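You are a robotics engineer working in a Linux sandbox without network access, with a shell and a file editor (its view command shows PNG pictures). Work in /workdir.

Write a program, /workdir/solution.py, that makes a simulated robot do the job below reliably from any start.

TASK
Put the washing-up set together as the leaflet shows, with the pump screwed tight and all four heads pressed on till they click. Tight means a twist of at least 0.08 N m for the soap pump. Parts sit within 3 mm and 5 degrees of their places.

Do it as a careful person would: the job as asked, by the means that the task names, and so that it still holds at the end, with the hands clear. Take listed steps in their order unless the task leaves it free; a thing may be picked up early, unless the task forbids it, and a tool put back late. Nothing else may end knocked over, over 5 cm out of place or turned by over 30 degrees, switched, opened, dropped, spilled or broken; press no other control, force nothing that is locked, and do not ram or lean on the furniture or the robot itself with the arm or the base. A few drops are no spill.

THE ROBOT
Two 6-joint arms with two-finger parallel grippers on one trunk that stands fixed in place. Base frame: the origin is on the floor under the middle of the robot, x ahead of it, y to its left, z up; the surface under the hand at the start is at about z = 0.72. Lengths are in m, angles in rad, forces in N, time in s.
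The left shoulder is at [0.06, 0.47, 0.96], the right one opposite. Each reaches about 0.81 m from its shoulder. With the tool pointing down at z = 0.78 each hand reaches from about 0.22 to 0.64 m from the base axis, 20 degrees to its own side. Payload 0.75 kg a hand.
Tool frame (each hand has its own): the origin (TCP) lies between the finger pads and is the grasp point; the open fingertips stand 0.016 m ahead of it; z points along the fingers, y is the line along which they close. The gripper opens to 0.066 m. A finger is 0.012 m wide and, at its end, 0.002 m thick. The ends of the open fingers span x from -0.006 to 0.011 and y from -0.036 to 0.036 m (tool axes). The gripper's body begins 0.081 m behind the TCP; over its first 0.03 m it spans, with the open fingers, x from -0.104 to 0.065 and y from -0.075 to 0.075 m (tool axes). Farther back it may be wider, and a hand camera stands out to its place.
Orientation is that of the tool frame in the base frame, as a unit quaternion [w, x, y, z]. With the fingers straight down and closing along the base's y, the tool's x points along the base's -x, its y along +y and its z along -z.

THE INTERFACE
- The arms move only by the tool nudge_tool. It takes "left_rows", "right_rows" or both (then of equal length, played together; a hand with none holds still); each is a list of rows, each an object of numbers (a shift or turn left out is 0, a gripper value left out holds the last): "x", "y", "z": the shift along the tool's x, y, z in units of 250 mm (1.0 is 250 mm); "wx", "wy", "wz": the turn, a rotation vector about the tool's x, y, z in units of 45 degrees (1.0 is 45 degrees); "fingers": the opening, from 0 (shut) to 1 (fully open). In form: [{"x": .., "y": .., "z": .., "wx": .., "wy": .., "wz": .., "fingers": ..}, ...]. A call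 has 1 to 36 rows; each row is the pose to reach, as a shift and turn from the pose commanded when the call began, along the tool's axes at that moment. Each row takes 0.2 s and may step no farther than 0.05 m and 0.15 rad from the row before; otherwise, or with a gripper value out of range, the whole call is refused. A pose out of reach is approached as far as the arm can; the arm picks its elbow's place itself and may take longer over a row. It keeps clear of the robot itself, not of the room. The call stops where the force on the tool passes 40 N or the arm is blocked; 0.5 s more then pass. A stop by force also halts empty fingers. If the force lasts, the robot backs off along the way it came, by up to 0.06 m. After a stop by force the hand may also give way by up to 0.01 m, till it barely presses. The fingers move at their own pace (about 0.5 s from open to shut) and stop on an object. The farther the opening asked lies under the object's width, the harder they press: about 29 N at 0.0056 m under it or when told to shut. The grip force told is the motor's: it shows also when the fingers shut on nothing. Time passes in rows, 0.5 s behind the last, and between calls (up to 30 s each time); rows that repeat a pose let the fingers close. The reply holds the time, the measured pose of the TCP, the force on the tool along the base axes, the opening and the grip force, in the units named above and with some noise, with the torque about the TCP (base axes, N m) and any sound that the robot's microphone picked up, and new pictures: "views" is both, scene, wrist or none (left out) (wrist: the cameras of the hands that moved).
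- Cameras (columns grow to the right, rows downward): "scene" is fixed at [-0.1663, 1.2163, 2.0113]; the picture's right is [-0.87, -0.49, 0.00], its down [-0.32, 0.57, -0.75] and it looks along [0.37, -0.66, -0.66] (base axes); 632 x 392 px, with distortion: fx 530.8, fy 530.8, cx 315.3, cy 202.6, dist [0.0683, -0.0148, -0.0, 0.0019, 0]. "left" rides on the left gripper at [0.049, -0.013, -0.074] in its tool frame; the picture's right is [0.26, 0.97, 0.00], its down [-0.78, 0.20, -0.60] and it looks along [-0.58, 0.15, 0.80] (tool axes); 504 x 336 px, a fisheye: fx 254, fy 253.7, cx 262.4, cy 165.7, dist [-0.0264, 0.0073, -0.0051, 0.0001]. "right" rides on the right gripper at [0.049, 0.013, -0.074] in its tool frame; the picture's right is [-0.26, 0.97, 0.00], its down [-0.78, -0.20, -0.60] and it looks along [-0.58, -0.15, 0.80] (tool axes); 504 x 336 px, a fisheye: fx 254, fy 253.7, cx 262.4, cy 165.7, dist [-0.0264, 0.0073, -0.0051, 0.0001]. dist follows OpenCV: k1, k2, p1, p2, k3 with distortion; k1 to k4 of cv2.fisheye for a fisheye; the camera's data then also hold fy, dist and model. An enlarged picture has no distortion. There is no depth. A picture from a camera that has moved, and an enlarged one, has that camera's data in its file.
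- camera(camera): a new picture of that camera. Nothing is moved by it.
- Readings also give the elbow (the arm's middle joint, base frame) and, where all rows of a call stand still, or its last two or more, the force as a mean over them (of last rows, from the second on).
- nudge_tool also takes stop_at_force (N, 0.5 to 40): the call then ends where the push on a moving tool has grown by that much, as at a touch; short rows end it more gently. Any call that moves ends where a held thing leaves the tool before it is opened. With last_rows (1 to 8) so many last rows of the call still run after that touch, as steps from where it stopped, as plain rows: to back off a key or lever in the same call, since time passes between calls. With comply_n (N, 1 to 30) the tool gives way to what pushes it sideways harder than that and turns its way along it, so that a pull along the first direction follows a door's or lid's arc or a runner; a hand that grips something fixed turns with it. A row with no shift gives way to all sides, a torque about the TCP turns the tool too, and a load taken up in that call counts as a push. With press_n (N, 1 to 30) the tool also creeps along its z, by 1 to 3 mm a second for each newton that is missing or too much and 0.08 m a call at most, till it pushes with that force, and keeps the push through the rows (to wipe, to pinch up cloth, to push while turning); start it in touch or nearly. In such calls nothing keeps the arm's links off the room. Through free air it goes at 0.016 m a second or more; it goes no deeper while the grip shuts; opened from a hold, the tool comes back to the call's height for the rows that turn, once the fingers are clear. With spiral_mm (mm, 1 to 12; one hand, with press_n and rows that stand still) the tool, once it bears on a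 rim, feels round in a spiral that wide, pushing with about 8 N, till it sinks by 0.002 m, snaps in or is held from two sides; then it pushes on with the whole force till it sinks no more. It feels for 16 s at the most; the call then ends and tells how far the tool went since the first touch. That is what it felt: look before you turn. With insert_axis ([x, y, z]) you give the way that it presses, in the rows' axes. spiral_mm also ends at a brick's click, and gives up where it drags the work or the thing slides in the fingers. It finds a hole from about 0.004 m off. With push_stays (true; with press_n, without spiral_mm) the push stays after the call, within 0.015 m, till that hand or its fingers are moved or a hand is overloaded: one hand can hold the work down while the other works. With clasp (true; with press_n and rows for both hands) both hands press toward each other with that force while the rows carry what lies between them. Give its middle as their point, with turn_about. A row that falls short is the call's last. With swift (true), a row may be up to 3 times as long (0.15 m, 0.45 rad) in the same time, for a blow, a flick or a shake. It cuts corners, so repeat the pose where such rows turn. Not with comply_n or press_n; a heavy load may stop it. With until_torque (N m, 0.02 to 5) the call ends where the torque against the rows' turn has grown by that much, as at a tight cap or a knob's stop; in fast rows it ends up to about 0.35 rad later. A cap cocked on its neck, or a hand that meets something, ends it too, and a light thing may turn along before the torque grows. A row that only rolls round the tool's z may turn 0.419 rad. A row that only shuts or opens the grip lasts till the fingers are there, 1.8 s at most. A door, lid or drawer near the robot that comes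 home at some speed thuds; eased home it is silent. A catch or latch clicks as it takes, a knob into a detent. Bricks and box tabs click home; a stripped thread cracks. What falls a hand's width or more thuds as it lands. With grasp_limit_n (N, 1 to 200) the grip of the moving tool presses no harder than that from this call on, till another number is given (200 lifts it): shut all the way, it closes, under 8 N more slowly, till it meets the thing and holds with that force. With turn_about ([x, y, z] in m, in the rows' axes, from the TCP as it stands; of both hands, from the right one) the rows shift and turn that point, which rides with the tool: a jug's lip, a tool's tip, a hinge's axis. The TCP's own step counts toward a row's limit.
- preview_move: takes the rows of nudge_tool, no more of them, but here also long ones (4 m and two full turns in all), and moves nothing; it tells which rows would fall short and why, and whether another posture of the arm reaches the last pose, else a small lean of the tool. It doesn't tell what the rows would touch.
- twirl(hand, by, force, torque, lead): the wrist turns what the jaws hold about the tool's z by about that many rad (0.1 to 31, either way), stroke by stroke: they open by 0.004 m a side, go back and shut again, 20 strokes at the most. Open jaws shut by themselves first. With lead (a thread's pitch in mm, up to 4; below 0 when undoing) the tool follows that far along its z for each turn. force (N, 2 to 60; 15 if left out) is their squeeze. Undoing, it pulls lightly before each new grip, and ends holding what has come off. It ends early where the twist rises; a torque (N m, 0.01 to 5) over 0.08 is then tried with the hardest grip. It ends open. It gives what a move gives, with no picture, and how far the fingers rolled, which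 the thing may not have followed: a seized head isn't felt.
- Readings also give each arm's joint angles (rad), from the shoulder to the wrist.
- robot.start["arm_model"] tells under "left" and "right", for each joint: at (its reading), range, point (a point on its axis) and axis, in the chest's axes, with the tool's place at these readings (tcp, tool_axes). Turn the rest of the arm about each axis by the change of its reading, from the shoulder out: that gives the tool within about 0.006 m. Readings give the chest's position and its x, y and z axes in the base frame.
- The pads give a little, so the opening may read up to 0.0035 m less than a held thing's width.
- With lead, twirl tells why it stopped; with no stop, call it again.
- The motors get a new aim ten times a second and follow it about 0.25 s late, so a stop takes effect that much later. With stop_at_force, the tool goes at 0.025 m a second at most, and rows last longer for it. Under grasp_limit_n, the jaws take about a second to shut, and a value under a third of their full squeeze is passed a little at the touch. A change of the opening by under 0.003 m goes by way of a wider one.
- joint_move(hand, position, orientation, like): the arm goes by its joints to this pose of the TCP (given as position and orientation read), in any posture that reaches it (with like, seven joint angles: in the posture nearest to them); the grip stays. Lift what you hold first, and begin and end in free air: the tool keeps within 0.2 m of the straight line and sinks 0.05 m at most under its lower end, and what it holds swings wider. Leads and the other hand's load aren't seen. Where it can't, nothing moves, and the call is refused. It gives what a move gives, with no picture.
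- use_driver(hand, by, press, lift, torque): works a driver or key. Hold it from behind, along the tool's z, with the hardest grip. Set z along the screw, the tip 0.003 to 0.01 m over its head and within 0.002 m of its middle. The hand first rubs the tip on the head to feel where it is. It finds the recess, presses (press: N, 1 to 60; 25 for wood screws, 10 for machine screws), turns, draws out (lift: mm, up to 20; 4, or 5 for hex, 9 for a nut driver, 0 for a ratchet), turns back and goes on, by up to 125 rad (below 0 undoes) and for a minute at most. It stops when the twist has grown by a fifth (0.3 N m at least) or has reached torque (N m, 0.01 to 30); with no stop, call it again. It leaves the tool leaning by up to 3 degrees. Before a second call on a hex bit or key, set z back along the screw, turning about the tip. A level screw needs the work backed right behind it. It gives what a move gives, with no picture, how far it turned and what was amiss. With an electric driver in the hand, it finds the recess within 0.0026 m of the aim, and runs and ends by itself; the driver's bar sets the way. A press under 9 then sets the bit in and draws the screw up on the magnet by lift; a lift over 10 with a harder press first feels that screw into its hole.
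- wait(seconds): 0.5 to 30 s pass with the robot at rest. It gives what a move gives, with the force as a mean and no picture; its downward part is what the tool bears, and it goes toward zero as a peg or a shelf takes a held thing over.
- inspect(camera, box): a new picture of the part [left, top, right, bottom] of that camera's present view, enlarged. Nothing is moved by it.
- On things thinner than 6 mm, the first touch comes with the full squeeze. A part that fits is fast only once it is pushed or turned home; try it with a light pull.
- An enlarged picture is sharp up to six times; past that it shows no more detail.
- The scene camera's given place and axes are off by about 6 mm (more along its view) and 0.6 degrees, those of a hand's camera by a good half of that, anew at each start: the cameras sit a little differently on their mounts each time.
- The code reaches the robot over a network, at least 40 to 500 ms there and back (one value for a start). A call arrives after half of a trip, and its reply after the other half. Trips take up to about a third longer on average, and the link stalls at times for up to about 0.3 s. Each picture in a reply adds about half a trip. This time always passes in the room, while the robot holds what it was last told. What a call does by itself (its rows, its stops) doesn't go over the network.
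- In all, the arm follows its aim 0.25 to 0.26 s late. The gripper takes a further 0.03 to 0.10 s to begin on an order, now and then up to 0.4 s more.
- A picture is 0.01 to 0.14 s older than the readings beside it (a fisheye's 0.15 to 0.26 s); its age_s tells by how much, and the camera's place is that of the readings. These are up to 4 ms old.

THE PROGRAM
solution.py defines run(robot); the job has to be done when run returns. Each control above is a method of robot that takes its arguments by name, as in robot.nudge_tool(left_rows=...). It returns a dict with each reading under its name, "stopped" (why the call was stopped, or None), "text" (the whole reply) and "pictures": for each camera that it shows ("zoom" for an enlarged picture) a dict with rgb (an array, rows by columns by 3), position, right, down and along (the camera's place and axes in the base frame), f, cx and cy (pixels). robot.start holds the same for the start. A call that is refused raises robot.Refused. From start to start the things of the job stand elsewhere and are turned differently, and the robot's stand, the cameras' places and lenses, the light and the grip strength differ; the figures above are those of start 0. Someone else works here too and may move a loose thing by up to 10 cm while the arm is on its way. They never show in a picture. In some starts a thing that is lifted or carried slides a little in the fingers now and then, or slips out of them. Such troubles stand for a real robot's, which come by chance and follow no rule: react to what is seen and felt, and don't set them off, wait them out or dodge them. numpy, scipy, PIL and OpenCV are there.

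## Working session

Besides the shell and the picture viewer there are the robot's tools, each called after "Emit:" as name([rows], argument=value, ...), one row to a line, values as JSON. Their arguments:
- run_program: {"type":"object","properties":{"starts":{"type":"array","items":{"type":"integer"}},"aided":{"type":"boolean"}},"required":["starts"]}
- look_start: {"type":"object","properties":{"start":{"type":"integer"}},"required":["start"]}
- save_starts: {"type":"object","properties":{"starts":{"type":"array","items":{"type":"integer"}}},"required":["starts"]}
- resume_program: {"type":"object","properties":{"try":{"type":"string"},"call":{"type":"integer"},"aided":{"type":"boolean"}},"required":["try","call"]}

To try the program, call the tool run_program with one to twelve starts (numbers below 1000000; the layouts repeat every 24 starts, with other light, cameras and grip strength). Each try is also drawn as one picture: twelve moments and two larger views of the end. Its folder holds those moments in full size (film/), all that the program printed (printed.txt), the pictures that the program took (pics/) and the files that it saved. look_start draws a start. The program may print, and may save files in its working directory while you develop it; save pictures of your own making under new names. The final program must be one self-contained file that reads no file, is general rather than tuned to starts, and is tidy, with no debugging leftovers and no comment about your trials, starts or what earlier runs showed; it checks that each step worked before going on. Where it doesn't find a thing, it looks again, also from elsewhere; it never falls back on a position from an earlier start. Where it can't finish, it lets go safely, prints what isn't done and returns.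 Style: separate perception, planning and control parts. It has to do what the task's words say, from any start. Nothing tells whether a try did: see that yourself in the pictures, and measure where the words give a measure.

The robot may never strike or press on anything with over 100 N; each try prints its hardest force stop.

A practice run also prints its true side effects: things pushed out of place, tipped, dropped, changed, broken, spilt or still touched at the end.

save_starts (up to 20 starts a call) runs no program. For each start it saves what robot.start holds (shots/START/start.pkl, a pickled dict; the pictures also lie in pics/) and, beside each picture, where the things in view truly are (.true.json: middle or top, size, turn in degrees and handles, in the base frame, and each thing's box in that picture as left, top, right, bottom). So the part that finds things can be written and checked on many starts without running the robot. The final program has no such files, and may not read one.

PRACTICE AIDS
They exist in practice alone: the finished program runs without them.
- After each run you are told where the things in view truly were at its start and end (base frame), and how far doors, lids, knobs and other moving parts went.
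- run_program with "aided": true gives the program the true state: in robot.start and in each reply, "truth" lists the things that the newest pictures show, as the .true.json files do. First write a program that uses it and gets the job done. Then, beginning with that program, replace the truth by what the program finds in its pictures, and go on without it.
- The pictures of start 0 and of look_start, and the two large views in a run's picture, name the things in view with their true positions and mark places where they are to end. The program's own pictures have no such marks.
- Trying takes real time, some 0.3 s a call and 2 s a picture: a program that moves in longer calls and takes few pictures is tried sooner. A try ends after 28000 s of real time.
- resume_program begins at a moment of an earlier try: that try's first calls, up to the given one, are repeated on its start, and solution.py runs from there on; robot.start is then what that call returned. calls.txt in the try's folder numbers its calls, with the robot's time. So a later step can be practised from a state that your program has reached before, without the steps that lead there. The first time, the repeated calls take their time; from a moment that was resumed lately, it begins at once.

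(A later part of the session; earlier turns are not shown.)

```bash
cd /workdir && cat src/c_parts.py
```

```text
TABLE = 0.72
BOARD_THICKNESS = 9 * MM
SOCKETS = {"teal": (-65, 45), "orange": (0, 45), "purple": (65, 45)}
SLOTS = (-11, 28)
COLLAR_EDGE = 76 * MM                           # from the end of the pump's tube
TABLE_BACK, TABLE_HALF_WIDTH = 0.33, 0.6        # from midway between the boards, as is the leaflet
LEAFLET_FOOT, LEAFLET_HALF_WIDTH, LEAFLET_SLOPE = 0.132, 0.215, 1.6
BASE_FRONT, BASE_TOP = 0.19, 0.835              # the robot's own base
LOOKS = {                                       # warmth, tint, brightness, roughness: means and deviations
    "table": ((0.24, -0.07, 0.1, -4.7), (0.13, 0.03, 0.18, 0.6)),
    "beech": ((0.31, -0.01, 0.0, -4.4), (0.17, 0.04, 0.33, 0.8)),
    "walnut": ((0.19, 0.04, 0.0, -4.3), (0.18, 0.03, 0.20, 0.6)),
    "stone": ((-0.14, -0.04, 0.0, -4.2), (0.08, 0.03, 0.36, 0.8)),
    "white": ((0.02, -0.04, 0.1, -4.0), (0.11, 0.04, 0.32, 0.8)),
    "black": ((0.04, -0.03, -0.7, -3.1), (0.18, 0.04, 0.45, 0.7)),
    "chrome": ((0.07, -0.03, 0.0, -2.9), (0.13, 0.035, 0.40, 0.6)),
    "tube": ((-0.06, -0.03, 0.5, -3.6), (0.08, 0.03, 0.28, 1.0)),
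    "bristle": ((0.13, -0.06, -0.1, -2.7), (0.13, 0.045, 0.37, 0.35)),
    "wood": ((0.63, -0.09, 0.0, -3.3), (0.12, 0.04, 0.40, 0.8)),
    "blue": ((-0.56, -0.23, 0.0, -3.9), (0.14, 0.05, 0.40, 0.8)),
    "green": ((0.03, -0.55, -0.3, -3.5), (0.12, 0.15, 0.35, 0.8)),
    "mint": ((-0.03, -0.25, 0.1, -4.0), (0.16, 0.06, 0.40, 0.9)),
    "pink": ((0.13, 0.38, 0.1, -4.0), (0.14, 0.06, 0.40, 0.8)),
    "yellow": ((0.61, -0.33, 0.2, -3.8), (0.15, 0.05, 0.40, 0.8)),
    "teal": ((-0.26, -0.48, -0.1, -3.1), (0.17, 0.15, 0.40, 0.7)),
    "orange": ((0.88, 0.00, -0.1, -3.0), (0.26, 0.08, 0.40, 0.7)),
    "purple": ((-0.10, 0.39, -0.1, -3.1), (0.14, 0.15, 0.40, 0.7)),
}
GROUND = {"table": 4, "beech": 1, "walnut": 1}


def rounded_box(colour, half_x, half_y, radius, height, fillet):
    insets = [(fillet * (1 - np.cos(a)), fillet * (1 - np.sin(a))) for a in np.linspace(0, np.pi / 2, 4)]
    insets += [(height - z, d) for z, d in reversed(insets)]
    return [colour] + [ring(z, half_x - d, half_y - d, radius - d + 0.01, steps=3) for z, d in insets]


def stand_shape():
    slab = ["stone", ring(2.5, 100, 70, 14.3), ring(20, 99.9, 69.9, 14.3),
            ring(20, 68.85, 30.9, 0.01, (0, -27)), ring(11.9, 68.85, 30.9, 0.01, (0, -27))]
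    return Shape(slab, *[turned("stone", (13.45, 20), (13.55, 55.3), (10.8, 55.3), (10.4, 20), centre=at)
                         for at in SOCKETS.values()])


def holder_shape():
    box = ["white"] + [ring(z, 68 - d, 30 - d, 4 - d, steps=4)
                       for z, d in ((0, 0), (61.6, 0), (61.6, 2.5), (3.8, 2.5))]
    ribs = [block("white", *sorted((x + a * 2, x + a * 3.6)), *sorted((b * 27.5, b * 25.3)), 3.8, 61)
            for x in SLOTS for a in (-1, 1) for b in (-1, 1)]
    return Shape(box, *ribs)


def divider_shape():
    half = [(26.4, 0), (26.4, 59), (12.8, 59), (11, 78)]
    outline = half + [(-x, z) for x, z in reversed(half)]
    return Shape(["green"] + [np.array([(x, y, z) for x, z in outline]) * MM for y in (1.5, -1.5)])


def dispenser_shape():
    neck = [ring(z, r, steps=3) for r, z in ((11.9, 88), (11.9, 101), (8.2, 101), (8.2, 70))]
    return Shape(rounded_box("mint", 24, 24, 8.7, 88, 2.8) + neck)


def pump_shape():
    return Shape(turned("tube", (3, 0), (3, 89), "chrome", (12.9, 89), (12.9, 76), (15.3, 76),
                        (15.3, 92.2), (14.2, 93.3), (3.4, 93.3), (3.4, 115)))


def pump_head_shape():
    return Shape(turned("black", (10.1, 0), (10.1, 11), (11, 12), (11, 19), (10, 20)),
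                 block("black", -3.7, 3.7, -31.8, -10.3, 14, 20), spacing=1 * MM)


def handle_shape(colour):
    return Shape(turned("wood", (9, 0), (9, 78), colour, (9, 100), (4.9, 100), (4.9, 110), (3.9, 111)))


def board_shape(colour, *fittings):
    return Shape([colour, ring(0, 140, 130, 15), ring(9, 140, 130, 15)], *fittings, spacing=4 * MM)


@dataclass
class Pinch:
    """A place to pinch a part at; measures in mm and degrees."""
    height: float
    width: float
    angles: tuple                   # from where the fingers may come: 0 is from the top, 180 from below
    turn: float = 0                 # of the closing line, from the part's y
    x: float = 0
    y: float = 0
    cost: float = 0
    firm: bool = True               # good enough for fitting the part
    slope: float = 0                # of the closing line, out of the part's level
    sink: float = 0                 # how much farther the fingertips then go, to touch what a flat part lies on


@dataclass(eq=False)
class Part:
    """A thing on the table. Its frame has the origin under its foot and z upward."""
    name: str
    shape: Shape
    fold: int                       # it looks the same this often in a turn about z; 0 if round
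    rests: tuple = ((0, 0),)        # the (tilt, spin) in degrees that it can lie in, the best first
    pinches: tuple = ()
    clarity: float = 0.4            # the least share of its edges that a picture of it shows
    reversible: bool = False        # it looks the same upside down
    topples: tuple = ()             # more (tilt, spin), from which it falls onto its foot when it is let go
    look_alikes: tuple = ()         # ways to turn it over that leave its outer outline about the same

    @cached_property
    def symmetries(self):
        return pose(rot_z(np.linspace(0, 2 * np.pi, self.fold or 24, endpoint=False)))

    @cached_property
    def cloud(self):
        return self.shape.scatter(int(self.shape.areas.sum() / (1.4 * MM) ** 2))[0]

    @property
    def spots(self):
        return self.shape.spots

    @cached_property
    def telling_colours(self):
        return set(self.shape.colours) - {"wood", "tube"}

    @cached_property
    def telling_points(self):
        points, _, colours = self.spots
        return points[np.isin(colours, list(self.telling_colours))]

    @cached_property
    def mark(self):
        return self.telling_points.mean(axis=0)

    @cached_property
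    def mark_size(self):
        return np.sqrt(self.telling_points.var(axis=0).mean())

    def nearest_like(self, goal, at):
        """Of the poses that look the same as the goal, the one that is least turned from this one."""
        if not self.fold:
            return pose(rot_between(at[:3, 2], goal[:3, 2]) @ at[:3, :3], goal[:3, 3])
        return max(goal @ self.symmetries, key=lambda like: np.sum(like[:3, :3] * at[:3, :3]))

    def distance_beside(self, at, points):
        """How far points lie beside the rectangle under the upright part."""
        beyond = np.abs(apply(inverse(at), points)[..., :2]) - self.shape.corners.max(axis=0)[:2]
        return norm(np.maximum(beyond, 0), axis=-1)

    def turned_over(self, at, about_x, about_z=0, pivot_height=None):
        """The pose after a turn, in degrees, about the part's middle or the point of its axis so many mm up."""
        pivot = self.shape.middle if pivot_height is None else UP * pivot_height * MM
        return at @ pose(rot_x(about_x * DEG) @ rot_z(about_z * DEG), pivot) @ shift(*-pivot)

    def resting(self, rest, yaw, spot, floor=TABLE):
        """The pose in which it lies on the floor with its mark over the spot."""
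        rotation = rot_z(yaw) @ rot_x(rest[0] * DEG) @ rot_z(rest[1] * DEG)
        place = np.r_[spot[:2] - (rotation @ self.mark)[:2], floor - (self.shape.corners @ rotation[2]).min()]
        return pose(rotation, place)


def sponge_block(colour):
    pinches = [Pinch(z, width, angles, turn, cost=cost, firm=z > 50) for width, turn in ((46, 0), (29, 90))
               for z, angles, cost in ((72, (0, 130), 0), (55, (0, 180), 0.1), (30, (0, 180), 0.1), (13, (50, 180), 0))]
    return Part(f"{colour} block", Shape(rounded_box(colour, 14.5, 23, 4, 85, 4)), 2,
                ((0, 0), (90, 90), (90, 0)), pinches, clarity=0.6, reversible=True)


def brush_head(colour, lying_tilt, pinches, *top):
    shape = Shape(turned(colour, (5.2, 12), (5.2, 1.5), (7, 0), (12, 0), (12, 20), *top))
    return Part(f"{colour} head", shape, 0, ((0, 0), (lying_tilt, 0), (180, 0)),
                [*pinches, Pinch(10, 24, (90, 180), cost=0.2)], clarity=0.45)


STAND = Part("stand", stand_shape(), 1, pinches=[
    Pinch(38, 27, (0, 70), turn, x, y, cost=abs(x) / 40) for x, y in SOCKETS.values() for turn in range(0, 360, 15)])
HOLDER = Part("holder", holder_shape(), 1, ((0, 0), (90, 0), (90, 180), (180, 0)), [
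    Pinch(46, 60, (-70, 70)), *[Pinch(46, 60, (-70, 70), 0, x, cost=0.7, firm=False) for x in (-35, 35)],
    *[Pinch(51, 2.5, (-50, 50), 90, x, cost=1.5, firm=False) for x in (-66.7, 66.7)],
    *[Pinch(30.8, 61.6, (-70, 70), turn, y=y, cost=3, firm=False, slope=90) for turn, y in ((0, -27), (180, 27))],
    Pinch(15, 60, (110, 250), cost=1, firm=False)],
    look_alikes=tuple(itertools.product((0, 90, 180, 270), (0, 180))))
DIVIDERS = [Part(f"divider {n}", divider_shape(), 2, ((90, 0), (0, 0)), [
    Pinch(67, 3, (0, 90)), Pinch(45, 3, (0, 180), cost=0.3), Pinch(25, 3, (60, 180), cost=0.3),
    Pinch(28, 52.8, (50, 130), 90, y=5.5, cost=1, firm=False, sink=6)], clarity=0.5) for n in (1, 2)]
DISPENSER = Part("dispenser", dispenser_shape(), 4, ((0, 0), (90, 0)), [
    Pinch(73, 48, (0, 110)), Pinch(45, 48, (0, 180), cost=0.1), Pinch(28, 48, (50, 180), cost=0.2)],
    clarity=0.48, look_alikes=((0, 0), (180, 0, 44)))
PUMP = Part("pump", pump_shape(), 0, ((90, 0), (80, 0)), [
    Pinch(85, 31, (0, 150)), Pinch(104, 7, (0, 100), cost=0.6, firm=False),
    Pinch(62, 6, (80, 150), cost=0.3, firm=False), Pinch(22, 6, (60, 180), cost=2, firm=False)])
PUMP_HEAD = Part("pump head", pump_head_shape(), 1, ((0, 0), (30, 0), (180, 0), (90, 77), (90, -77)), [
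    Pinch(12, 21.5, (-180, 170), 90), Pinch(16, 43, (-180, 170), y=-10.4, cost=1, firm=False),
    *[Pinch(12, 21.5, (-180, 170), 90 + skew, cost=abs(skew) / 60, firm=False) for skew in (-35, -20, 20, 35)]],
    topples=((65, 0), (87, 0), (28, 90), (28, -90)))
BLOCKS = {colour: sponge_block(colour) for colour in ("blue", "pink")}
HANDLES = {colour: Part(f"{colour} handle", handle_shape(colour), 0, ((0, 0), (90, 0)), [
    Pinch(86, 18, (0, 120)), Pinch(55, 18, (0, 180), cost=0.2)], clarity=0.55) for colour in SOCKETS}
HEADS = {
    "teal": brush_head("teal", 90, [Pinch(38, 36, (0, 180)), Pinch(54, 36, (0, 180), cost=0.2)],
                       (2, 20), (2, 25), "bristle", (17.6, 25), (17.6, 67), (2.2, 67), "teal", (2.2, 70)),
    "orange": brush_head("orange", 85, [Pinch(30, 42, (0, 180))], (20, 25), (20, 31), "bristle", (23, 51)),
    "purple": brush_head("purple", 90, [Pinch(36, 38, (0, 180)), Pinch(50, 38, (0, 180), cost=0.2)],
                         "yellow", (14, 20), (19, 24), (19, 58), (17.9, 62), (15, 64.9), (11, 66)),
}
BEECH = Part("beech board", board_shape(
    "beech", *[block("beech", x + a, x + a + 6, -120, -20, 9, 20.5) for x in (-105, -45) for a in (-8.1, 2.1)],
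    turned("beech", (10.9, 9), (10.9, 59), (3.7, 59), (3.7, 9), centre=(100, -95))), 1)
WALNUT = Part("walnut board", board_shape("walnut", *[
    turned("walnut", (14.8, 9), (14.8, 34), (10.6, 34), (10.6, 9), centre=(95, y)) for y in (-80, 0, 80)]), 1)
LOOSE = [DISPENSER, *BLOCKS.values(), *DIVIDERS, HOLDER, HANDLES["teal"], HANDLES["purple"], HEADS["purple"],
         HANDLES["orange"], HEADS["orange"], HEADS["teal"], PUMP_HEAD, PUMP]       # the easiest to tell apart first
THINGS = [STAND, WALNUT, BEECH, *LOOSE]
THICKNESSES = {BEECH: BOARD_THICKNESS, WALNUT: BOARD_THICKNESS, STAND: 20 * MM}


@dataclass(eq=False)
class Seat:
    """Where a part belongs on another; measures in mm and degrees."""
    part: Part
    on: Part
    place: tuple
    ledges: tuple                   # the heights over its place at which it can catch on the way down
    play: float                     # how far off it may come in
    turn: float = 0
    joint: str = "loose"            # or "click" or "screw"
    proud: float = 0                # how far over its place it rests till it is pressed or screwed home

    @property
    def hover(self):
        return (self.ledges[0] + 20) * MM

    @property
    def roomy(self):
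        """Whether the part can stand in its seat and yet be too far from its place."""
        return self.joint == "loose" and self.play > 2


LEAFLET = [
    Seat(HOLDER, STAND, (0, -27, 12), (8,), 0.9),
    *[Seat(divider, HOLDER, (x, 0, 3.8), (58,), 0.5, 90) for divider, x in zip(DIVIDERS, SLOTS)],
    Seat(DISPENSER, HOLDER, (-39, 0, 3.8), (78, 58), 2.5),
    Seat(PUMP, DISPENSER, (0, 0, 13.6), (87, 12), 0.8, joint="screw", proud=9),
    Seat(PUMP_HEAD, PUMP, (0, 0, 105), (10,), 0.8, joint="click", proud=5),
    Seat(BLOCKS["blue"], HOLDER, (47.5, 0, 3.8), (78, 58), 2.5),
    Seat(BLOCKS["pink"], HOLDER, (8.5, 0, 3.8), (88, 78, 58), 2.5),
    *[Seat(HANDLES[colour], STAND, (*at, 20), (35,), 1.5) for colour, at in SOCKETS.items()],
    *[Seat(HEADS[colour], HANDLES[colour], (0, 0, 100), (11,), 1.5, joint="click", proud=5) for colour in SOCKETS]]
SEATS = {seat.part: seat for seat in LEAFLET}
```

```bash
cd /workdir && cat src/k_motion.py; cat dev/x11.py; cat dev/x6.py; cat build.sh
```

```text
# ======================================================================================
# Control: moving the arms
# ======================================================================================

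class Trouble(Exception):
    """A step did not go as planned."""


class NoWay(Trouble):
    """There is no free way to a pose; nothing has been touched."""


class Servo:
    """Turns wanted joint angles into aims. A soft joint sags, and friction holds it back."""

    FRICTION = np.array([0.06, 0.55, 0.3, 0.06, 0.13, 0.1]) * DEG
    LEANING_FRICTION = np.array([0, 0.33, 0, 0, 0, 0]) * DEG       # more, as the upper arm leans out
    REVERSAL_GAIN = 6

    def __init__(self, joints):
        self.sag = np.array([0.1, -0.4, 0.0, -0.3, -0.2, 0.1]) * DEG
        self.restart(joints)

    def restart(self, joints):
        """The robot has set its aim to where the arm is."""
        self.wanted = self.aim = joints
        self.lead, self.push = np.zeros((2, 6))

    def aim_for(self, joints):
        friction = self.FRICTION + self.LEANING_FRICTION * np.sin(joints[1])
        self.lead = np.clip(self.lead + self.REVERSAL_GAIN * (joints - self.wanted), -friction, friction)
        self.wanted = joints
        return joints + self.sag + self.lead + self.push

    def learn(self, joints, share):
        """The present aim has brought the joints here; this share of the miss is put down to sag."""
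        self.sag = np.clip(self.sag + share * wrap(self.wanted - joints), -4 * DEG, 4 * DEG)
        self.wanted = joints


@dataclass
class Track:
    """A straight way on which a tool comes in to a pose."""
    side: str
    home: np.ndarray
    axis: np.ndarray        # points back along the way
    point: np.ndarray       # what has to keep to the way, in the tool frame

    def at(self, height):
        return shift(*self.axis * height) @ self.home


class Motion:
    """Moves the tools to true poses."""

    ROWS = 36
    CAUGHT = 4.5 * MM       # a tool that lags this much has met something

    def __init__(self, robot, world):
        self.robot, self.world = robot, world
        self.reply, self.clicks = robot.start, 0
        self.servos = {side: Servo(world.joints[side]) for side in ARMS}

    def _call(self, rows, options):
        try:
            self.reply = self.robot.nudge_tool(**options, **{f"{side}_rows": rows[side] for side in rows})
        except self.robot.Refused as refusal:
            for side in rows:
                self.relax(side)
            raise Trouble(f"a move was refused: {refusal}") from refusal
        self.world.read(self.reply)
        self.clicks += bool(re.search(r"heard:.*(snap|click)", self.reply["text"]))

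    def _aims(self, side, path):
        """Aims for a path of joint angles, with steps that are too long for a row divided."""
        servo = self.servos[side]
        aims = [servo.aim]
        for joints in path:
            aim = servo.aim_for(joints)
            step = twist_between(*ARMS[side].forward([aims[-1], aim]))
            aims.extend(np.linspace(aims[-1], aim, int(max(norm(step[:3]) / 0.048, norm(step[3:]) / 0.145)) + 2)[1:])
        return aims[1:]

    def _rows(self, side, aims, opening):
        arm, rows = ARMS[side], []
        for step in inverse(arm.forward(self.servos[side].aim)) @ arm.forward(aims):
            values = np.r_[step[:3, 3] / 0.25, rot_vector(step[:3, :3]) / (45 * DEG)]
            rows.append(dict(zip(("x", "y", "z", "wx", "wy", "wz"), values.tolist())))
            if opening is not None:
                rows[-1]["fingers"] = float(np.clip(opening / FULL_OPENING, 0, 1))
        return rows

    def play(self, paths, opening=None, **options):
        """Send each arm along its path of joint angles."""
        paths = {side: self._aims(side, path) for side, path in paths.items()}
        count = max(len(path) for path in paths.values())
        for first in range(0, count, self.ROWS):
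            rows = range(first, min(first + self.ROWS, count))
            aims = {side: [path[min(k, len(path) - 1)] for k in rows] for side, path in paths.items()}
            self._call({side: self._rows(side, aims[side], opening) for side in aims}, options)
            cut_short = self.reply["stopped"]
            for side in aims:
                self.servos[side].aim = aims[side][-1]
                if self.reply["stopped"] or f"{side} hand out of reach" in self.reply["text"]:
                    self.servos[side].restart(self.world.joints[side])
                    cut_short = cut_short or "out of reach"
            if cut_short:
                raise (Trouble if self.reply["stopped"] else NoWay)(f"a move ended early: {cut_short}")

    def travel(self, goals, opening=None):
        """Bring tools to their goals through free air."""
        relief = Relief(self.world)
        paths = {side: plan_route(self.world, relief, side, goal, len(goals) == 1) for side, goal in goals.items()}
        if any(path is None for path in paths.values()):
            raise NoWay("an arm has no free way to where it should go")
        self.play({side: [*path, path[-1]] for side, path in paths.items()}, opening)
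        for side in goals:
            self.learn(side)

    def park(self, *sides):
        """Take arms out of the way; the other arm goes first if it is in theirs."""
        for side in sides:
            try:
                self._park(side)
            except NoWay:
                self._park(OTHER[side])
                self._park(side)

    def _park(self, side):
        if np.abs(self.world.joints[side] - ArmModel.PARKED).max() > 0.1:
            self.travel({side: self.world.tool_at(side, ArmModel.PARKED)})

    def wanted(self, side):
        """The pose that a tool was last sent to."""
        return self.world.tool_at(side, self.servos[side].wanted)

    def learn(self, side, apart_from=np.zeros(3), point=np.zeros(3), share=1.0):
        """Put the tool's miss down to sag, apart from a point's miss along a direction."""
        excused = apart_from * (self.miss(side, self.wanted(side), point) @ apart_from)
        self.servos[side].learn(self.world.joints_for(side, shift(*excused) @ self.world.tool(side)), share)

    def line(self, side, goal, pace=15 * MM, opening=None, **options):
        """Move a tool straight to a pose, by at most pace in each row."""
        start = self.wanted(side)
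        way = twist_between(start, goal)
        count = int(max(norm(way[:3]) / pace, norm(way[3:]) / 0.1)) + 1
        tools = np.array([moved(start, way * k / count) for k in range(1, count + 1)])
        self.play({side: self.world.joints_for(side, tools)}, opening, **options)

    def rise(self, side, height):
        """Go straight up, in stages, as the arm sags by an unknown amount when it takes up a load."""
        start = self.world.tool(side)
        for stage in np.linspace(0, height, 2 + int(height / 0.03))[1:]:
            self.line(side, shift(z=stage) @ start, 7 * MM)
            self.learn(side)

    def grip(self, side, opening, rows=3, **options):
        self.play({side: [self.servos[side].wanted] * rows}, opening, **options)

    def swing(self, side, joints):
        """Move the joints straight to these angles, and rest there for a steady reading."""
        self.play({side: [*joint_path(side, [self.servos[side].wanted, joints]), joints, joints]})

    def relax(self, side):
        """Let the next aim press no way."""
        servo = self.servos[side]
        servo.wanted, (servo.lead, servo.push) = self.world.joints[side], np.zeros((2, 6))

    def miss(self, side, goal, point):
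        """The way from a point that rides with the tool to where the goal pose has it."""
        return apply(goal, point) - apply(self.world.tool(side), point)

    def height(self, track):
        return -self.miss(track.side, track.home, track.point) @ track.axis

    def centre(self, track, lowest, within, rounds=8):
        """In free air, correct the tool till it is close to the track. Each small move misses a little by chance."""
        for _ in range(rounds):
            height = self.height(track)
            aside = norm(self.miss(track.side, track.at(height), track.point))
            turn = norm(twist_between(self.world.tool(track.side), track.home)[3:])
            if aside < within and turn < max(within / 0.06, 1 * DEG):
                return
            self.line(track.side, track.at(np.clip(height - 0.3 * MM, lowest, lowest + 1.5 * MM)))
            self.learn(track.side, share=0.35)

    def advance(self, track, to, step):
        """Go along the track to a height; False if the tool comes to rest on something before."""
        height = asked = self.height(track)
        while height > to + 1 * MM:
            way, before = min(step if height == asked else 2.5 * MM, max(height - to, 2 * MM)), height
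            stalled, asked = height > asked, asked - way
            self.line(track.side, track.at(asked), 6 * MM)
            height = self.height(track)
            if before - height > 0.7 * way:
                asked = height
                self.learn(track.side)
            else:
                self.learn(track.side, track.axis, track.point)
            stuck = stalled and before - height < 0.35 * way and height - asked > self.CAUGHT
            if stuck or self.reply[f"{track.side}_wrist_force"][2] > 15:
                return False
        return True
# continue from a saved state (chosen by the hands' places) and fit one part
CASES = [('040_start89', 326, 'divider 1'), ('040_start95', 391, 'divider 1'), ('040_start87', 237, 'holder'), ('036_start48', 251, 'divider 2'), ('036_start50', 292, 'divider 2'), ('036_start40', 904, 'pink block'), ('036_start34', 1056, 'teal head')]
def main(robot):
    def off(case):
        e = [e for e in pickle.load(open(f'/workdir/runs/{case[0]}/log.pkl', 'rb')) if e[0] == 'call' and e[1] <= case[1] and 'time_s' in e[4]][-1]
        return abs(e[4]['time_s'] - robot.start['time_s'])
    run, n, name = min(CASES, key=off); print(run, n, name)
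    job = restore(robot, run, n); seat = next(s for s in LEAFLET if s.part.name == name)
    job.attempt(job.fit, seat, tries=6, then=job.check_stand)
hook(Job, 'finish', before=lambda s: save_state(s, 'end'))
#!/bin/bash
# build.sh [experiment file]: with an argument, a logged development build
cd /workdir
if [ -z "$1" ]; then cat src/*.py > solution.py; else cat src/*.py | sed 's/^def run(robot)/def main(robot)/' | cat - dev/harness.py "$@" > solution.py; fi
python -c "import solution" && wc -l solution.py
```

```bash
cd /workdir && ls dev shots | tr '\n' ' '; echo; grep -ln "plan_drag" dev/*.py tmp/*.py | head; cat dev/harness.py | head -80; cat dev/hooks.py | head -60
```

```text
dev: c1.py c2.py c3.py d0.py d1.py d2.py d3.py d4.py d5.py d6.py d7.py e1.py e2.py e3.py e4.py e5.py e6.py f1.py f2.py fake.py fakex.py fitdim.py g1.py g2.py g3.py g4.py g5.py g6.py g7.py g8.py h1.py h2.py h3.py h4.py h5.py h6.py h7.py h8.py h9.py harness.py hooks.py i1.py i2.py i3.py i4.py j1.py k1.py k10.py k2.py k3.py k4.py k5.py k6.py k7.py k8.py k9.py lib0.py m1.py m2.py m3.py m4.py m5.py m6.py m7.py m8.py m9.py n1.py n2.py off.py p1.py p2.py q1.py q2.py q3.py q4.py r1.py r2.py s1.py sc.py sc2.py sc3.py sc4.py tm.py x0.py x1.py x10.py x11.py x12.py x2.py x3.py x4.py x5.py x6.py x7.py x8.py x9.py  shots: 0 1 10 11 12 13 14 15 16 17 18 19 2 3 4 5 6 7 8 9 
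dev/j1.py
dev/k6.py
dev/k7.py
dev/k8.py
tmp/final_v3.py
tmp/u6.py


# ---------------------------------------------------------------- dev harness
import pickle, time, traceback, copy
cv2.setNumThreads(1)
np.set_printoptions(precision=2, suppress=True, linewidth=200)
LOG = []; NOTES = []; T0 = time.time()
def note(*a):
    NOTES.append(f"[{REC.n if 'REC' in globals() else 0}] " + ' '.join(str(np.round(x, 2)) if isinstance(x, (float, np.floating, np.ndarray)) else str(x) for x in a))
def tw(t): return np.r_[t[:3] / MM, t[3:] / DEG]
class Recorder:
    def __init__(s, robot):
        s.robot = robot; s.start = robot.start; s.Refused = robot.Refused; s.n = 0; s.truth = {}; s.spent = 0
        s.keep('start', {}, robot.start)
    def keep(s, name, kw, r):
        r2 = dict(r); r2['pictures'] = {k: {a: b for a, b in p.items() if a != 'rgb'} for k, p in (r.get('pictures') or {}).items()}
        LOG.append(('call', s.n, name, kw, r2))
        seen = {}
        for t in r.get('truth') or []: seen.setdefault(t['name'], []).append(t)
        for k, v in seen.items():
            if len(v) >= len(s.truth.get(k, [])): s.truth[k] = v
        extra = [l for l in r.get('text', '').split('\n') if l and not l.startswith(('stops so', 'hardest press', 'left_', 'right_', 'time_s', 'chest', 'left joints', 'right joints'))]
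        if name not in ('inspect', 'start') and (extra or r.get('stopped')): note('TEXT', name, r.get('stopped'), extra)
    def __getattr__(s, name):
        def call(**kw):
            t = time.time(); r = getattr(s.robot, name)(**kw); s.spent += time.time() - t
            s.n += 1; s.keep(name, kw, r); return r
        return call
SHAPE_NAMES = {id(p.shape): p.name for p in THINGS}
SHAPE_NAMES.update({id(FINGERS[1]): 'f+', id(FINGERS[-1]): 'f-', id(OPEN_FINGERTIPS): 'tips', **{id(a.body): s for s, a in ARMS.items()}})
def named(l): return [(SHAPE_NAMES[id(s)], p.astype(np.float32)) for s, p in l]
_follow = Eyes.follow
def follow(self, view, name, shape, blockers, *a, **k):
    b = self.world.belief
    e = dict(n=REC.n, name=name, shape=SHAPE_NAMES[id(shape)], cam=view.pose, guess=b.pose(name), cov=b.doubt(name, 'picture'), hands=named(view.hands), blockers=named(blockers), side=b.nodes['picture'].parent.split()[0])
    fit = _follow(self, view, name, shape, blockers, *a, **k)
    e.update(pose=fit.pose, q=fit.quality, after=b.pose(name), cam2=view.pose, joints=dict(self.world.joints), info=fit.information, twist=fit.twist); LOG.append(('fit', e))
    note('  see', e['side'][0], name, 'q', fit.quality, 'sur', fit.surprise, 'd', tw(twist_between(e['guess'], fit.pose)), 'sd', tw(np.sqrt(np.diag(e['cov']))).round(1))
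    return fit
Eyes.follow = follow
TRUE_NAMES = {'stand': 'stone sink stand', 'holder': 'white sponge holder', 'divider 1': 'green divider', 'divider 2': 'green divider', 'dispenser': 'green soap dispenser', 'pump': 'soap pump', 'pump head': 'pump head', 'blue block': 'blue scouring block', 'pink block': 'pink sponge block', 'teal head': 'teal bottle brush head', 'orange head': 'orange pot brush head', 'purple head': 'purple sponge head', 'beech board': 'beech drying board', 'walnut board': 'walnut drying board', **{c + ' handle': c + ' tipped brush handle' for c in SOCKETS}}
def true_entry(part, truth=None):
    l = sorted((truth or REC.truth).get(TRUE_NAMES[part.name], []), key=lambda t: t['centre'][0])
    return (l[-1] if part.name == 'divider 2' else l[0]) if l else None
def true_upright(part):
    t = true_entry(part)
    if 'board' in part.name: return shift(*t['centre'][:2], TABLE)
    P = pose(rot_z(t['yaw'] * DEG), t['centre']) @ shift(*-part.shape.middle)
    if part is STAND: P[2, 3] = TABLE
    return P
def run(robot):
    global REC
    REC = Recorder(robot)
    try: main(REC)
    except Exception: note(traceback.format_exc()); print(traceback.format_exc()[-200:])
    finally:
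        pickle.dump(LOG, open('log.pkl', 'wb')); open('notes.txt', 'w').write('\n'.join(NOTES) + '\n')
        print('calls', REC.n, 'real', round(time.time() - T0), 'in calls', round(REC.spent), 'cpu', round(time.process_time()), 'MB', __import__('resource').getrusage(0).ru_maxrss // 1024)
def hook(cls, name, after=None, before=None):
    f = getattr(cls, name)
    def g(self, *a, **k):
        if before: before(self, *a, **k)
        r = f(self, *a, **k)
        if after: after(self, r, *a, **k)
        return r
    setattr(cls, name, g)
def desc(st):
    if not st.side: return 'none'
    T = st.at @ st.grasp.hold; p = apply(st.grasp.hold, PINCH_POINT) / MM
    return f"{st.cost:.1f} {st.side[0]} p{p.round().astype(int)} a{angle_between(st.grasp.hold[:3,2],-UP)/DEG:.0f} t{angle_between(T[:3,2],-UP)/DEG:.0f}"
def pdesc(P): return 'None' if P is None else f"{(P[:3,3]/MM).round().astype(int)} tilt {angle_between(P[:3,2],UP)/DEG:.0f} yaw {yaw_of(P)/DEG:.0f}"
def terr(part, P):
    l = REC.truth.get(TRUE_NAMES[part.name])
    if not l or P is None: return ''
    c = apply(P, part.shape.corners); c = (c.min(0) + c.max(0)) / 2
    t = min(l, key=lambda t: norm(c - t['centre']))
    return f"true-err {((c - t['centre'])/MM).round()} tilt {t.get('tilt')} yaw {t.get('yaw')}"
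hook(Finder, 'find', lambda s, r, part, *a, **k: (note('FIND', part.name, len(s.views), r[1], pdesc(r[0]), terr(part, r[0])), LOG.append(('find', REC.n, part.name, r, [(v.n, v.pose, named(v.hands)) for v in s.views], named(s.world.shapes())))))
hook(Eyes, 'shoot', lambda s, r, *a: setattr(r, 'n', REC.n))
hook(Finder, 'find_board', lambda s, r, part: note('FIND', part.name, r[1], pdesc(r[0])))
hook(GraspPlanner, 'picking', lambda s, r, *a, **k: note('PLAN', s.part.name, 'exact' if s.exact else 'aside', desc(r)))
hook(Hands, 'hand_over', before=lambda s, g, st: note('HANDOVER', desc(st)))
hook(Motion, 'grip', lambda s, r, side, o, *a, **k: note(' grip', side, o / MM, '->', s.world.openings[side] / MM, s.reply[side + '_grasp_force']))
hook(Motion, 'line', lambda s, r, side, goal, *a, **k: note('   line', side[0], 'miss', s.miss(side, goal, PINCH_POINT) / MM, (twist_between(s.world.tool(side), goal)[3:] / DEG).round(1), 'z', s.world.tool(side)[2, 3] / MM, 'F', s.reply[side + '_wrist_force']))
hook(Motion, 'advance', lambda s, r, t, to, step: note(' lower to' if r else ' CAUGHT to', to / MM, 'h', s.height(t) / MM, 'lat', s.miss(t.side, t.at(s.height(t)), t.point) / MM))
def mis(w, seat):
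    at = w.pose(seat.part); g = seat.part.nearest_like(w.seated_pose(seat), at); R = w.pose(STAND)[:3, :3]
    return ((w.middle(seat.part) - apply(g, seat.part.shape.middle)) @ R / MM).round(1), (twist_between(g, at)[3:] @ R / DEG).round(1)
def save_state(job, tag):
    w = job.world
    st = dict(n=REC.n, nodes={k: vars(v) for k, v in w.belief.nodes.items()}, cov=w.belief.covariance, known=[p.name for p in w.known], held={s: p.name for s, p in w.held.items()},
              servos={s: vars(v) for s, v in job.motion.servos.items()}, offsets=job.eyes.offsets, grasps={s: vars(g) for s, g in job.hands.grasps.items()}, joints=dict(w.joints))
    LOG.append(('state', tag, copy.deepcopy(st))); note('STATE', tag, 'cpu', round(time.process_time()), 'real', round(time.time() - T0))
def restore(robot, run, tag):
    L = pickle.load(open(f'/workdir/runs/{run}/log.pkl', 'rb')); st = [e[2] for e in L if e[0] == 'state' and tag in (e[1], e[2]['n'])][0]
    robot.start = dict(robot.start); robot.start['pictures'] = {k: dict(p, rgb=np.zeros((336, 504, 3), np.uint8)) for k, p in L[0][4]['pictures'].items()}
    LOG[:] = [L[0]]
    last = [e for e in L if e[0] == 'call' and e[1] <= st['n'] and 'left_position' in e[4]][-1][4]
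    robot.start.update({k: v for k, v in last.items() if k != 'pictures'})
    job = Job(robot); w = job.world
    w.belief.nodes = {k: Node(**v) for k, v in st['nodes'].items()}; w.belief.covariance = st['cov']; P = {p.name: p for p in THINGS}
    w.known = {P[k] for k in st['known']}; w.held = {s: P[k] for s, k in st['held'].items()}; job.eyes.offsets = st['offsets']; w.joints = st['joints']
    for s, v in st['servos'].items(): vars(job.motion.servos[s]).update(v)
    job.hands.grasps = {s: Grasp(**g) for s, g in st['grasps'].items()}; robot.n = st['n']
    return job
hook(Job, 'verify', lambda s, r, seat: note('FITTED', seat.part.name, *mis(s.world, seat)))
hook(Job, 'tighten', lambda s, r, seat: note('TIGHT', *mis(s.world, seat), *mis(s.world, LEAFLET[3])), lambda s, seat: save_state(s, 'tighten'))
hook(Job, 'complete', before=lambda s, seat: save_state(s, seat.part.name))
hook(Job, 'bring_stand_near', before=lambda s: save_state(s, 'stand'))
hook(Motion, 'swing', lambda s, r, side, q: note('   swing', q[5], 'lag', wrap(q - s.world.joints[side])[5] * ARMS[side].sign / DEG, 'M', s.reply[side + '_moment'][2], s.world.tool(side)[:3, 3] / MM, s.reply[side + '_wrist_force']))
hook(Fitter, '_press', lambda s, r, *a: note('PRESSED'))
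hook(Trouble, '__init__', lambda s, r, *a: note('TROUBLE', *a))
_plan_route = plan_route
def plan_route(*a):
    t = time.process_time(); r = _plan_route(*a); t = time.process_time() - t
    if r is None or t > 1 or len(r) > 40: note('ROUTE', a[2], None if r is None else len(r), t)
    return r
_plan_view = plan_view
```

```bash
cd /workdir && cat src/i_routes.py | sed -n 1,150p; sed -n 1,84p src/d_arm.py
```

```text
# ======================================================================================
# Planning: free room, routes, viewpoints and grasps
# ======================================================================================

class Relief:
    """The heights of the table and of all on it, for telling how much room points have."""

    CELL = 2 * MM
    CORNER = np.array([0.0, -0.9])
    CELLS = (520, 860)
    RADII = np.array([0, 2, 4, 8, 12, 20, 30, 44]) * MM

    def __init__(self, world, without=(), lowest=TABLE):
        heights = np.full(self.CELLS, TABLE, np.float32)
        x, y = (self.CORNER[k] + self.CELL * np.arange(self.CELLS[k]) for k in (0, 1))
        heights[x < BASE_FRONT] = BASE_TOP
        for arm in ARMS.values():
            heights[np.hypot(x[:, None] - arm.shoulder[0], y - arm.shoulder[1]) < 0.1] = arm.shoulder[2] + 0.08
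        x, y = x - world.table_middle()[0], y - world.table_middle()[1]
        heights[:, np.abs(y) < LEAFLET_HALF_WIDTH] += np.clip(LEAFLET_SLOPE * (x - LEAFLET_FOOT), 0, 0.28)[:, None]
        heights[x > TABLE_BACK] = heights[:, y < -TABLE_HALF_WIDTH] = TABLE + 1
        carried = {part for held in world.held.values() for part in (held, *world.riders(held))}
        for part in world.known - set(without) - carried:
            points = apply(world.pose(part), part.cloud)
            np.maximum.at(heights, self.cells(points), points[:, 2].astype(np.float32))
        heights = np.maximum(heights, np.float32(lowest))
        sizes = np.round(2 * self.RADII / self.CELL).astype(int) + 1
        discs = [cv2.getStructuringElement(cv2.MORPH_ELLIPSE, (size, size)) for size in sizes]
        self.layers = np.dstack([cv2.dilate(heights, disc) for disc in discs])

    @classmethod
    def cells(cls, points):
        cells = np.clip(((points[..., :2] - cls.CORNER) / cls.CELL).astype(int), 0, np.array(cls.CELLS) - 1)
        return cells[..., 0], cells[..., 1]

    def heights(self, points):
        return self.layers[self.cells(points) + (0,)]

    def room(self, points, beside_only=False):
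        """Each point's distance from the relief, up to the largest radius; negative inside it."""
        above = points[..., 2:].astype(np.float32) - self.layers[self.cells(points)]
        if beside_only:
            above = np.sign(above)
        beside = np.hypot(np.maximum(above[..., 1:], 0), self.RADII[:-1].astype(np.float32)).min(axis=-1)
        return np.minimum(np.minimum(above[..., 0], beside), self.RADII[-1])


class SpoutRelief(Relief):
    """A relief in which the room under the pump head's spout counts as free."""

    def __init__(self, world, without):
        super().__init__(world, [*without, PUMP_HEAD])
        self.head = cKDTree(apply(world.pose(PUMP_HEAD), PUMP_HEAD.spots[0]))

    def room(self, points, beside_only=False):
        from_head = self.head.query(points, distance_upper_bound=0.05)[0] - 6 * MM
        return np.minimum(super().room(points, beside_only), from_head)


def spread_points(poses, points):
    """The points at each pose of a stack."""
    return points @ np.swapaxes(poses[..., :3, :3], -1, -2) + poses[..., None, :3, 3]


@lru_cache(64)
def finger_points(opening):
    sections = np.array(FINGER_SECTIONS, float)
    points = []
    for z in (16, 12, 8, 3, -2, -8, -15, -22, -32, -44, -54):
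        x0, x1, inner, outer = (np.interp(z, sections[:, 0], sections[:, k]) for k in range(1, 5))
        points += [(x, sign * (y + opening / MM / 2), z)
                   for x in (x0, (x0 + x1) / 2, x1) for y in (inner, outer) for sign in (-1, 1)]
    return np.array(points) * MM


class Bulk:
    """Points that stand for a hand and its load in the tool frame, each with a radius."""

    def __init__(self, side, opening, load=np.zeros((0, 3))):
        groups = ((finger_points(opening), 0), (ARMS[side].body_points, 10 * MM), (load, 2 * MM))
        self.points = np.vstack([points for points, _ in groups])
        self.radii = np.concatenate([np.full(len(points), radius) for points, radius in groups])

    @classmethod
    def of(cls, world, side):
        if side not in world.held:
            return cls(side, FULL_OPENING)
        part = world.held[side]
        return cls(side, world.openings[side], apply(inverse(world.tool(side)) @ world.pose(part), part.spots[0][::3]))

    def bottom(self, tools):
        return tools[:, 2, 3] + (tools[:, 2, :3] @ self.points.T - self.radii).min(axis=1)

    def room(self, relief, tools):
        return (relief.room(spread_points(tools, self.points)) - self.radii).min(axis=-1)


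HAND_BALLS = np.array([(2, 0, 0, 42), (3, 0, -45, 58), (3, 55, -80, 30), (3, -55, -80, 30), (48, 0, -86, 30),
                       (-78, 0, -107, 45), (0, 0, -125, 50), (0, 0, -195, 55)]) * MM


def arm_balls(world, side, tools):
    """Centres and radii of balls that cover the load, the hand and the forearm at each tool pose."""
    arm, balls = ARMS[side], HAND_BALLS
    if side in world.held:
        part = world.held[side]
        balls = np.vstack([np.r_[apply(inverse(world.tool(side)), world.middle(part)), part.shape.radius], balls])
    waist, upper = arm.steps(arm.solve(tools))[:2]
    elbow = (waist @ upper)[..., None, :3, 3] + arm.shoulder
    hand = spread_points(tools, balls[:, :3])
    share = np.linspace(0, 0.8, 5)[:, None]
    forearm = elbow * (1 - share) + hand[..., -1:, :] * share
    return np.concatenate([hand, forearm], axis=-2), np.r_[balls[:, 3], np.full(5, 55 * MM)]


def room_between_arms(world, side, tools, other_tool=None, first_ball=0):
    """The room that there truly is, or that the robot believes there is if that is much less."""
    other = OTHER[side]
    true = tools, world.tool(other) if other_tool is None else other_tool
    read = [ARMS[s].forward(world.joints_for(s, at)) for s, at in zip((side, other), true)]
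    rooms = []
    for mine, theirs in (true, read):
        (centres, radii), (others, other_radii) = arm_balls(world, side, mine), arm_balls(world, other, theirs)
        room = norm(centres[..., None, :] - others, axis=-1) - radii[:, None] - other_radii
        rooms.append(room[..., first_ball:, first_ball:].min(axis=(-1, -2)))
    return np.minimum(rooms[0], rooms[1] + 10 * MM)


def joint_path(side, corners):
    """Joint angles along straight joint moves, in steps that one row can take."""
    arm, path = ARMS[side], []
    for a, b in zip(corners, corners[1:]):
        poses = arm.forward(np.linspace(a, b, 21))
        way = norm(np.diff(poses[:, :3, 3], axis=0), axis=1).max()
        turn = norm(rot_vector(poses[1:, :3, :3] @ np.swapaxes(poses[:-1, :3, :3], 1, 2)), axis=1).max()
        count = int(np.ceil(max(20 * way / 0.044, 20 * turn / 0.135, np.abs(b - a).max() / 0.25)))
        path.extend(np.linspace(a, b, count + 1)[1:])
    return np.array(path or corners[-1:])


CRUISING = TABLE + 0.125        # over any loose part, wherever it may have been put meanwhile


def stops_near(world, side, joints, level):
    """Postures that lead away from one: raised over a level, backed off, or swung away from the other arm."""
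    arm, tool, stops = ARMS[side], world.tool_at(side, joints), []
    backed = [world.joints_for(side, tool @ shift(z=-back)) for back in (0.05, 0.1)]
    swung = [joints - swing * np.eye(6)[0] for swing in (0.15, 0.35, 0.6)]


FULL_OPENING = 66 * MM
PINCH_POINT = np.array([3.0, 0, 12]) * MM      # where the fingertips bear on a part, in the tool frame
FINGERTIP = np.array([3.0, 0, 16]) * MM
FINGER_SECTIONS = (                            # z, x from, x to, inner y, outer y
    (-68, -17, 19, 7, 24), (-54, -22, 24, 6.3, 24.5), (-44, -22, 28, 5.4, 24.5), (-33, -18.5, 19, 4.4, 22.5),
    (-22, -14.75, 15.95, 3.4, 18.1), (16, -1.75, 8.3, 0, 1.35))


def finger_rings(sign, gap=0):
    return [frame(z, x0, x1, *sorted((sign * (inner + gap / 2), sign * (outer + gap / 2))))
            for z, x0, x1, inner, outer in FINGER_SECTIONS]


FINGERS = {sign: Shape(["finger"] + finger_rings(sign)) for sign in (-1, 1)}
OPEN_FINGERTIPS = Shape(*[["cut", rings[-2], "finger", rings[-1]]
                          for rings in (finger_rings(sign, FULL_OPENING / MM) for sign in (-1, 1))], spacing=1 * MM)


class ArmModel:
    """The nominal build of one arm: its joints, its hand and its camera."""

    UPPER_ARM = np.array([0.06, 0.0, 0.3])
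    FOREARM = 0.3
    HAND = 0.1997
    LOW = np.array([-2.0, -0.33, 0.38, -2.7, 0.2, -2.95])
    HIGH = np.array([2.4, 1.2, 3.0, 2.7, 2.15, 2.95])
    STIFFNESS = np.array([200, 260, 230, 100, 90, 30])      # N m per rad
    PARKED = np.array([0.2, -0.15, 1.6, 0.0, 1.5, 0.0])

    def __init__(self, side, sign, camera_turn):
        self.side, self.sign = side, sign
        self.shoulder = np.array([0.06, -0.47 * sign, 0.96])
        self.mount = pose(rot(camera_turn), np.array([48.6, 12.85 * sign, -74.0]) * MM)
        self.tool, self.camera = f"{side} tool", f"{side} camera"
        self.body = Shape(block("hand", -14, 20, -75, 75, -92, -68), block("hand", -32, 32, -30, 30, -215, -92),
                          block("hand", 20, 66, 13 * sign - 11, 13 * sign + 11, -96, -76),
                          block("hand", -105, -32, -24, 24, -135, -80))
        self.body_points = self.body.scatter(170)[0]

    def steps(self, joints):
        """Each link's pose in the link before it, and the tool's in the last link."""
        q, s = np.moveaxis(np.asarray(joints), -1, 0), self.sign
        return [pose(rot_z(s * q[0])), pose(rot_y(q[1])) @ shift(*self.UPPER_ARM),
                pose(rot_y(q[2])) @ shift(z=self.FOREARM), pose(rot_z(s * q[3])), pose(rot_y(q[4])),
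                pose(rot_z(s * q[5])) @ shift(z=self.HAND)]

    def forward(self, joints):
        tool = shift(*self.shoulder)
        for step in self.steps(joints):
            tool = tool @ step
        return tool

    def jacobian(self, joints, point=np.zeros(3)):
        """How a point that rides with the tool moves with each joint."""
        tools = self.forward(joints + 1e-5 * np.eye(7, 6)) @ shift(*point)
        return (tools[:6, :3, 3] - tools[6, :3, 3]).T / 1e-5

    def solve(self, tool):
        """Joint angles for tool poses; a pose too far away gives a straight elbow."""
        wrist = tool[..., :3, 3] - self.HAND * tool[..., :3, 2] - self.shoulder
        upper, crook = norm(self.UPPER_ARM), np.arctan2(self.UPPER_ARM[0], self.UPPER_ARM[2])
        heading = np.arctan2(wrist[..., 1], wrist[..., 0])
        cosine = (np.sum(wrist ** 2, axis=-1) - upper ** 2 - self.FOREARM ** 2) / (2 * upper * self.FOREARM)
        bend = np.arccos(np.clip(cosine, -1, 1))
        lean = (np.arctan2(norm(wrist[..., :2], axis=-1), wrist[..., 2])
                - np.arctan2(self.FOREARM * np.sin(bend), upper + self.FOREARM * np.cos(bend)))
        m = np.swapaxes(rot_z(heading) @ rot_y(lean + bend), -1, -2) @ tool[..., :3, :3]
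        return np.stack([self.sign * heading, lean - crook, bend + crook,
                         self.sign * np.arctan2(m[..., 1, 2], m[..., 0, 2]), np.arccos(np.clip(m[..., 2, 2], -1, 1)),
                         self.sign * np.arctan2(m[..., 2, 1], -m[..., 2, 0])], axis=-1)

    def ease(self, joints):
        """How far the nearest joint stays from its limit; negative out of reach."""
        return np.minimum(joints - self.LOW, self.HIGH - joints).min(axis=-1)

    def hand_shapes(self, tool, opening):
        return [(FINGERS[s], tool @ shift(y=s * opening / 2)) for s in (-1, 1)] + [(self.body, tool)]


ARMS = {"left": ArmModel("left", -1, (-0.544, -0.419, 1.264)),
        "right": ArmModel("right", 1, (-0.4476, -0.5824, 1.759))}
OTHER = {"left": "right", "right": "left"}
```

```bash
cd /workdir && cat dev/k8.py; echo ----; cat dev/j1.py; echo ---; cat dev/off.py | head -50
```

```text
import sys; sys.path.insert(0,'/workdir/dev')
from k7 import *
for lay,w,part in cases():
    known=set(w.known); order=[s.part for s in LEAFLET]; w.known-=set(order[:order.index(part)]); S=w.pose(STAND); w.put(STAND,pose(S[:3,:3],(.33,0,TABLE)),spread(1,1))
    m=w.middle(part); s=Step()
    if len(sys.argv)>1:
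        places,costs=free_places(w,part,[w.pose(STAND)],ARMS,()); s=GraspPlanner(w,part,places,.03,False,makeshift_grasps_of,costs).picking(may_pass=False)
    t=time.time(); d=plan_drag(w,part); t=time.time()-t
    print(lay,part.name,round(min(norm((m-arm.shoulder)[:2]) for arm in ARMS.values()),3),'grasp',round(s.cost,1),'drag',round(d.cost,1),d.side and w.joints_for(d.side,d.touch),f'{t:.1f}s')
    w.known=known; w.put(STAND,S,spread(1,1))
----
# plan drags offline: RUN:n:part
import sys; sys.path.insert(0,'/workdir/dev')
from i1 import *
ims=[]
for arg in sys.argv[1:]:
    r,n,name=arg.split(':'); R=Run(r); w=state_after(R,int(n)); part=PART[name]
    if part not in w.known: print(arg,'unknown'); continue
    t=time.time(); d=plan_drag(w,part); ways,c=drag_ways(w,Relief(w,[part]),part)
    print(arg,w.middle(part),len(ways),'ways',d.cost,d.side,f'{time.time()-t:.1f}s')
    h=Relief(w).layers[...,0]; im=cv2.cvtColor((np.clip((h-TABLE)/.08,0,1)**.5*255).astype('uint8'),cv2.COLOR_GRAY2BGR)
    if d.side:
        p=apply(d.touch,FINGERTIP); print(p,d.way,angle_between(d.touch[:3,2],-UP)/DEG,w.joints_for(d.side,d.touch))
        cv2.arrowedLine(im,tuple(map(int,Relief.cells(p)[::-1])),tuple(map(int,Relief.cells(p+d.way)[::-1])),(0,0,255))
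    c=Relief.cells(w.middle(part)); ims.append(cv2.resize(im[c[0]-90:c[0]+90,c[1]-90:c[1]+90][::-1,::-1],None,fx=1.5,fy=1.5))
cv2.imwrite('/workdir/tmp/a.png',np.hstack(ims))
---
"""offline helpers: load a try, rebuild views, draw overlays"""
import sys,pickle,glob,json,os
os.environ['OPENBLAS_NUM_THREADS']='1'
exec(''.join(open(f).read() for f in sorted(glob.glob('/workdir/src/*.py')))+open('/workdir/dev/harness.py').read())
sys.path.insert(0,'/workdir/tmp');from mont import mont;from plot import plot
SH={p.name:p.shape for p in THINGS};SH.update({'f+':FINGERS[1],'f-':FINGERS[-1],'tips':OPEN_FINGERTIPS,**{s:a.body for s,a in ARMS.items()}})
PART={p.name:p for p in THINGS}
class Run:
    def __init__(s,name):
        s.dir='/workdir/runs/'+name;L=pickle.load(open(s.dir+'/log.pkl','rb'));s.L=L
        s.calls={e[1]:e[2:] for e in L if e[0]=='call'};s.fits=[e[1] for e in L if e[0]=='fit']
        s.shots=[n for n,c in s.calls.items() if c[0]=='inspect']
        s.files=dict(zip(s.shots[::-1],sorted(glob.glob(s.dir+'/pics/*_zoom.png'),key=lambda f:-int(os.path.basename(f).split('_')[0]))))
    def pic(s,n):
        p=dict(s.calls[n][2]['pictures']['zoom']);p['rgb']=cv2.imread(s.files[n])[...,::-1].copy();return p
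    def view(s,e): return View(s.pic(e['n']),e['cam'],un(e['hands']))
    def truth(s,upto=10**9):
        T={}
        for n,c in s.calls.items():
            if n>upto: break
            seen={}
            for t in c[2].get('truth') or []: seen.setdefault(t['name'],[]).append(t)
            for k,v in seen.items():
                if len(v)>=len(T.get(k,[])):T[k]=v
        return T
def un(l): return [(SH[n],p.astype(float)) for n,p in l]
def bright(rgb):
    im=rgb[...,::-1].astype(float);return np.ascontiguousarray(np.clip((im/np.percentile(im,99))**.75*245,0,255).astype('uint8'))
def draw(v,items,text='',sc=1,blockers=()):
    im=cv2.resize(bright(v.rgb),None,fx=sc,fy=sc,interpolation=cv2.INTER_CUBIC)
    for sh,P,*col in items:
        o=Outline(v,sh,P,[b for b in blockers if b[0] is not sh])
        if not len(o.index): continue
        d,w=o.match(3)
        for p,ww in zip(o.pixels,w): cv2.circle(im,tuple((((p+.5)*sc-.5)*16).round().astype(int)),14,col[0] if col else (0,0,255) if ww<.3 else (255,0,0),-1,cv2.LINE_AA,4)
    cv2.putText(im,text,(3,20),0,.7,(0,0,0),4);cv2.putText(im,text,(3,20),0,.7,(0,255,255),2)
    return im
def shot(R,n,sc=1):
    F=[e for e in R.fits if e['n']==n]
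    if not F:
        return draw(View(R.pic(n),np.eye(4),[]),[],str(n),sc)
    v=R.view(F[0])
    return draw(v,[(SH[e['shape']],v.pose@inverse(e['cam'])@e['pose']) for e in F],f"{n}{F[0]['side'][0]} "+' '.join(f"{e['q']:.2f}" for e in F),sc,un(F[-1]['blockers']))
class Replay:
    """world + eyes fed from a log; goto(n) gives the view of call n"""
    def __init__(s,R):
        s.R=R;s.start=copy.deepcopy(R.calls[0][2])
        for p in s.start['pictures'].values(): p['rgb']=np.zeros((336,504,3),np.uint8)
        s.w=World(s.start);s.e=Eyes(s,s.w)
        globals()['REC']=s;s.n=0;s.truth=R.truth()
```

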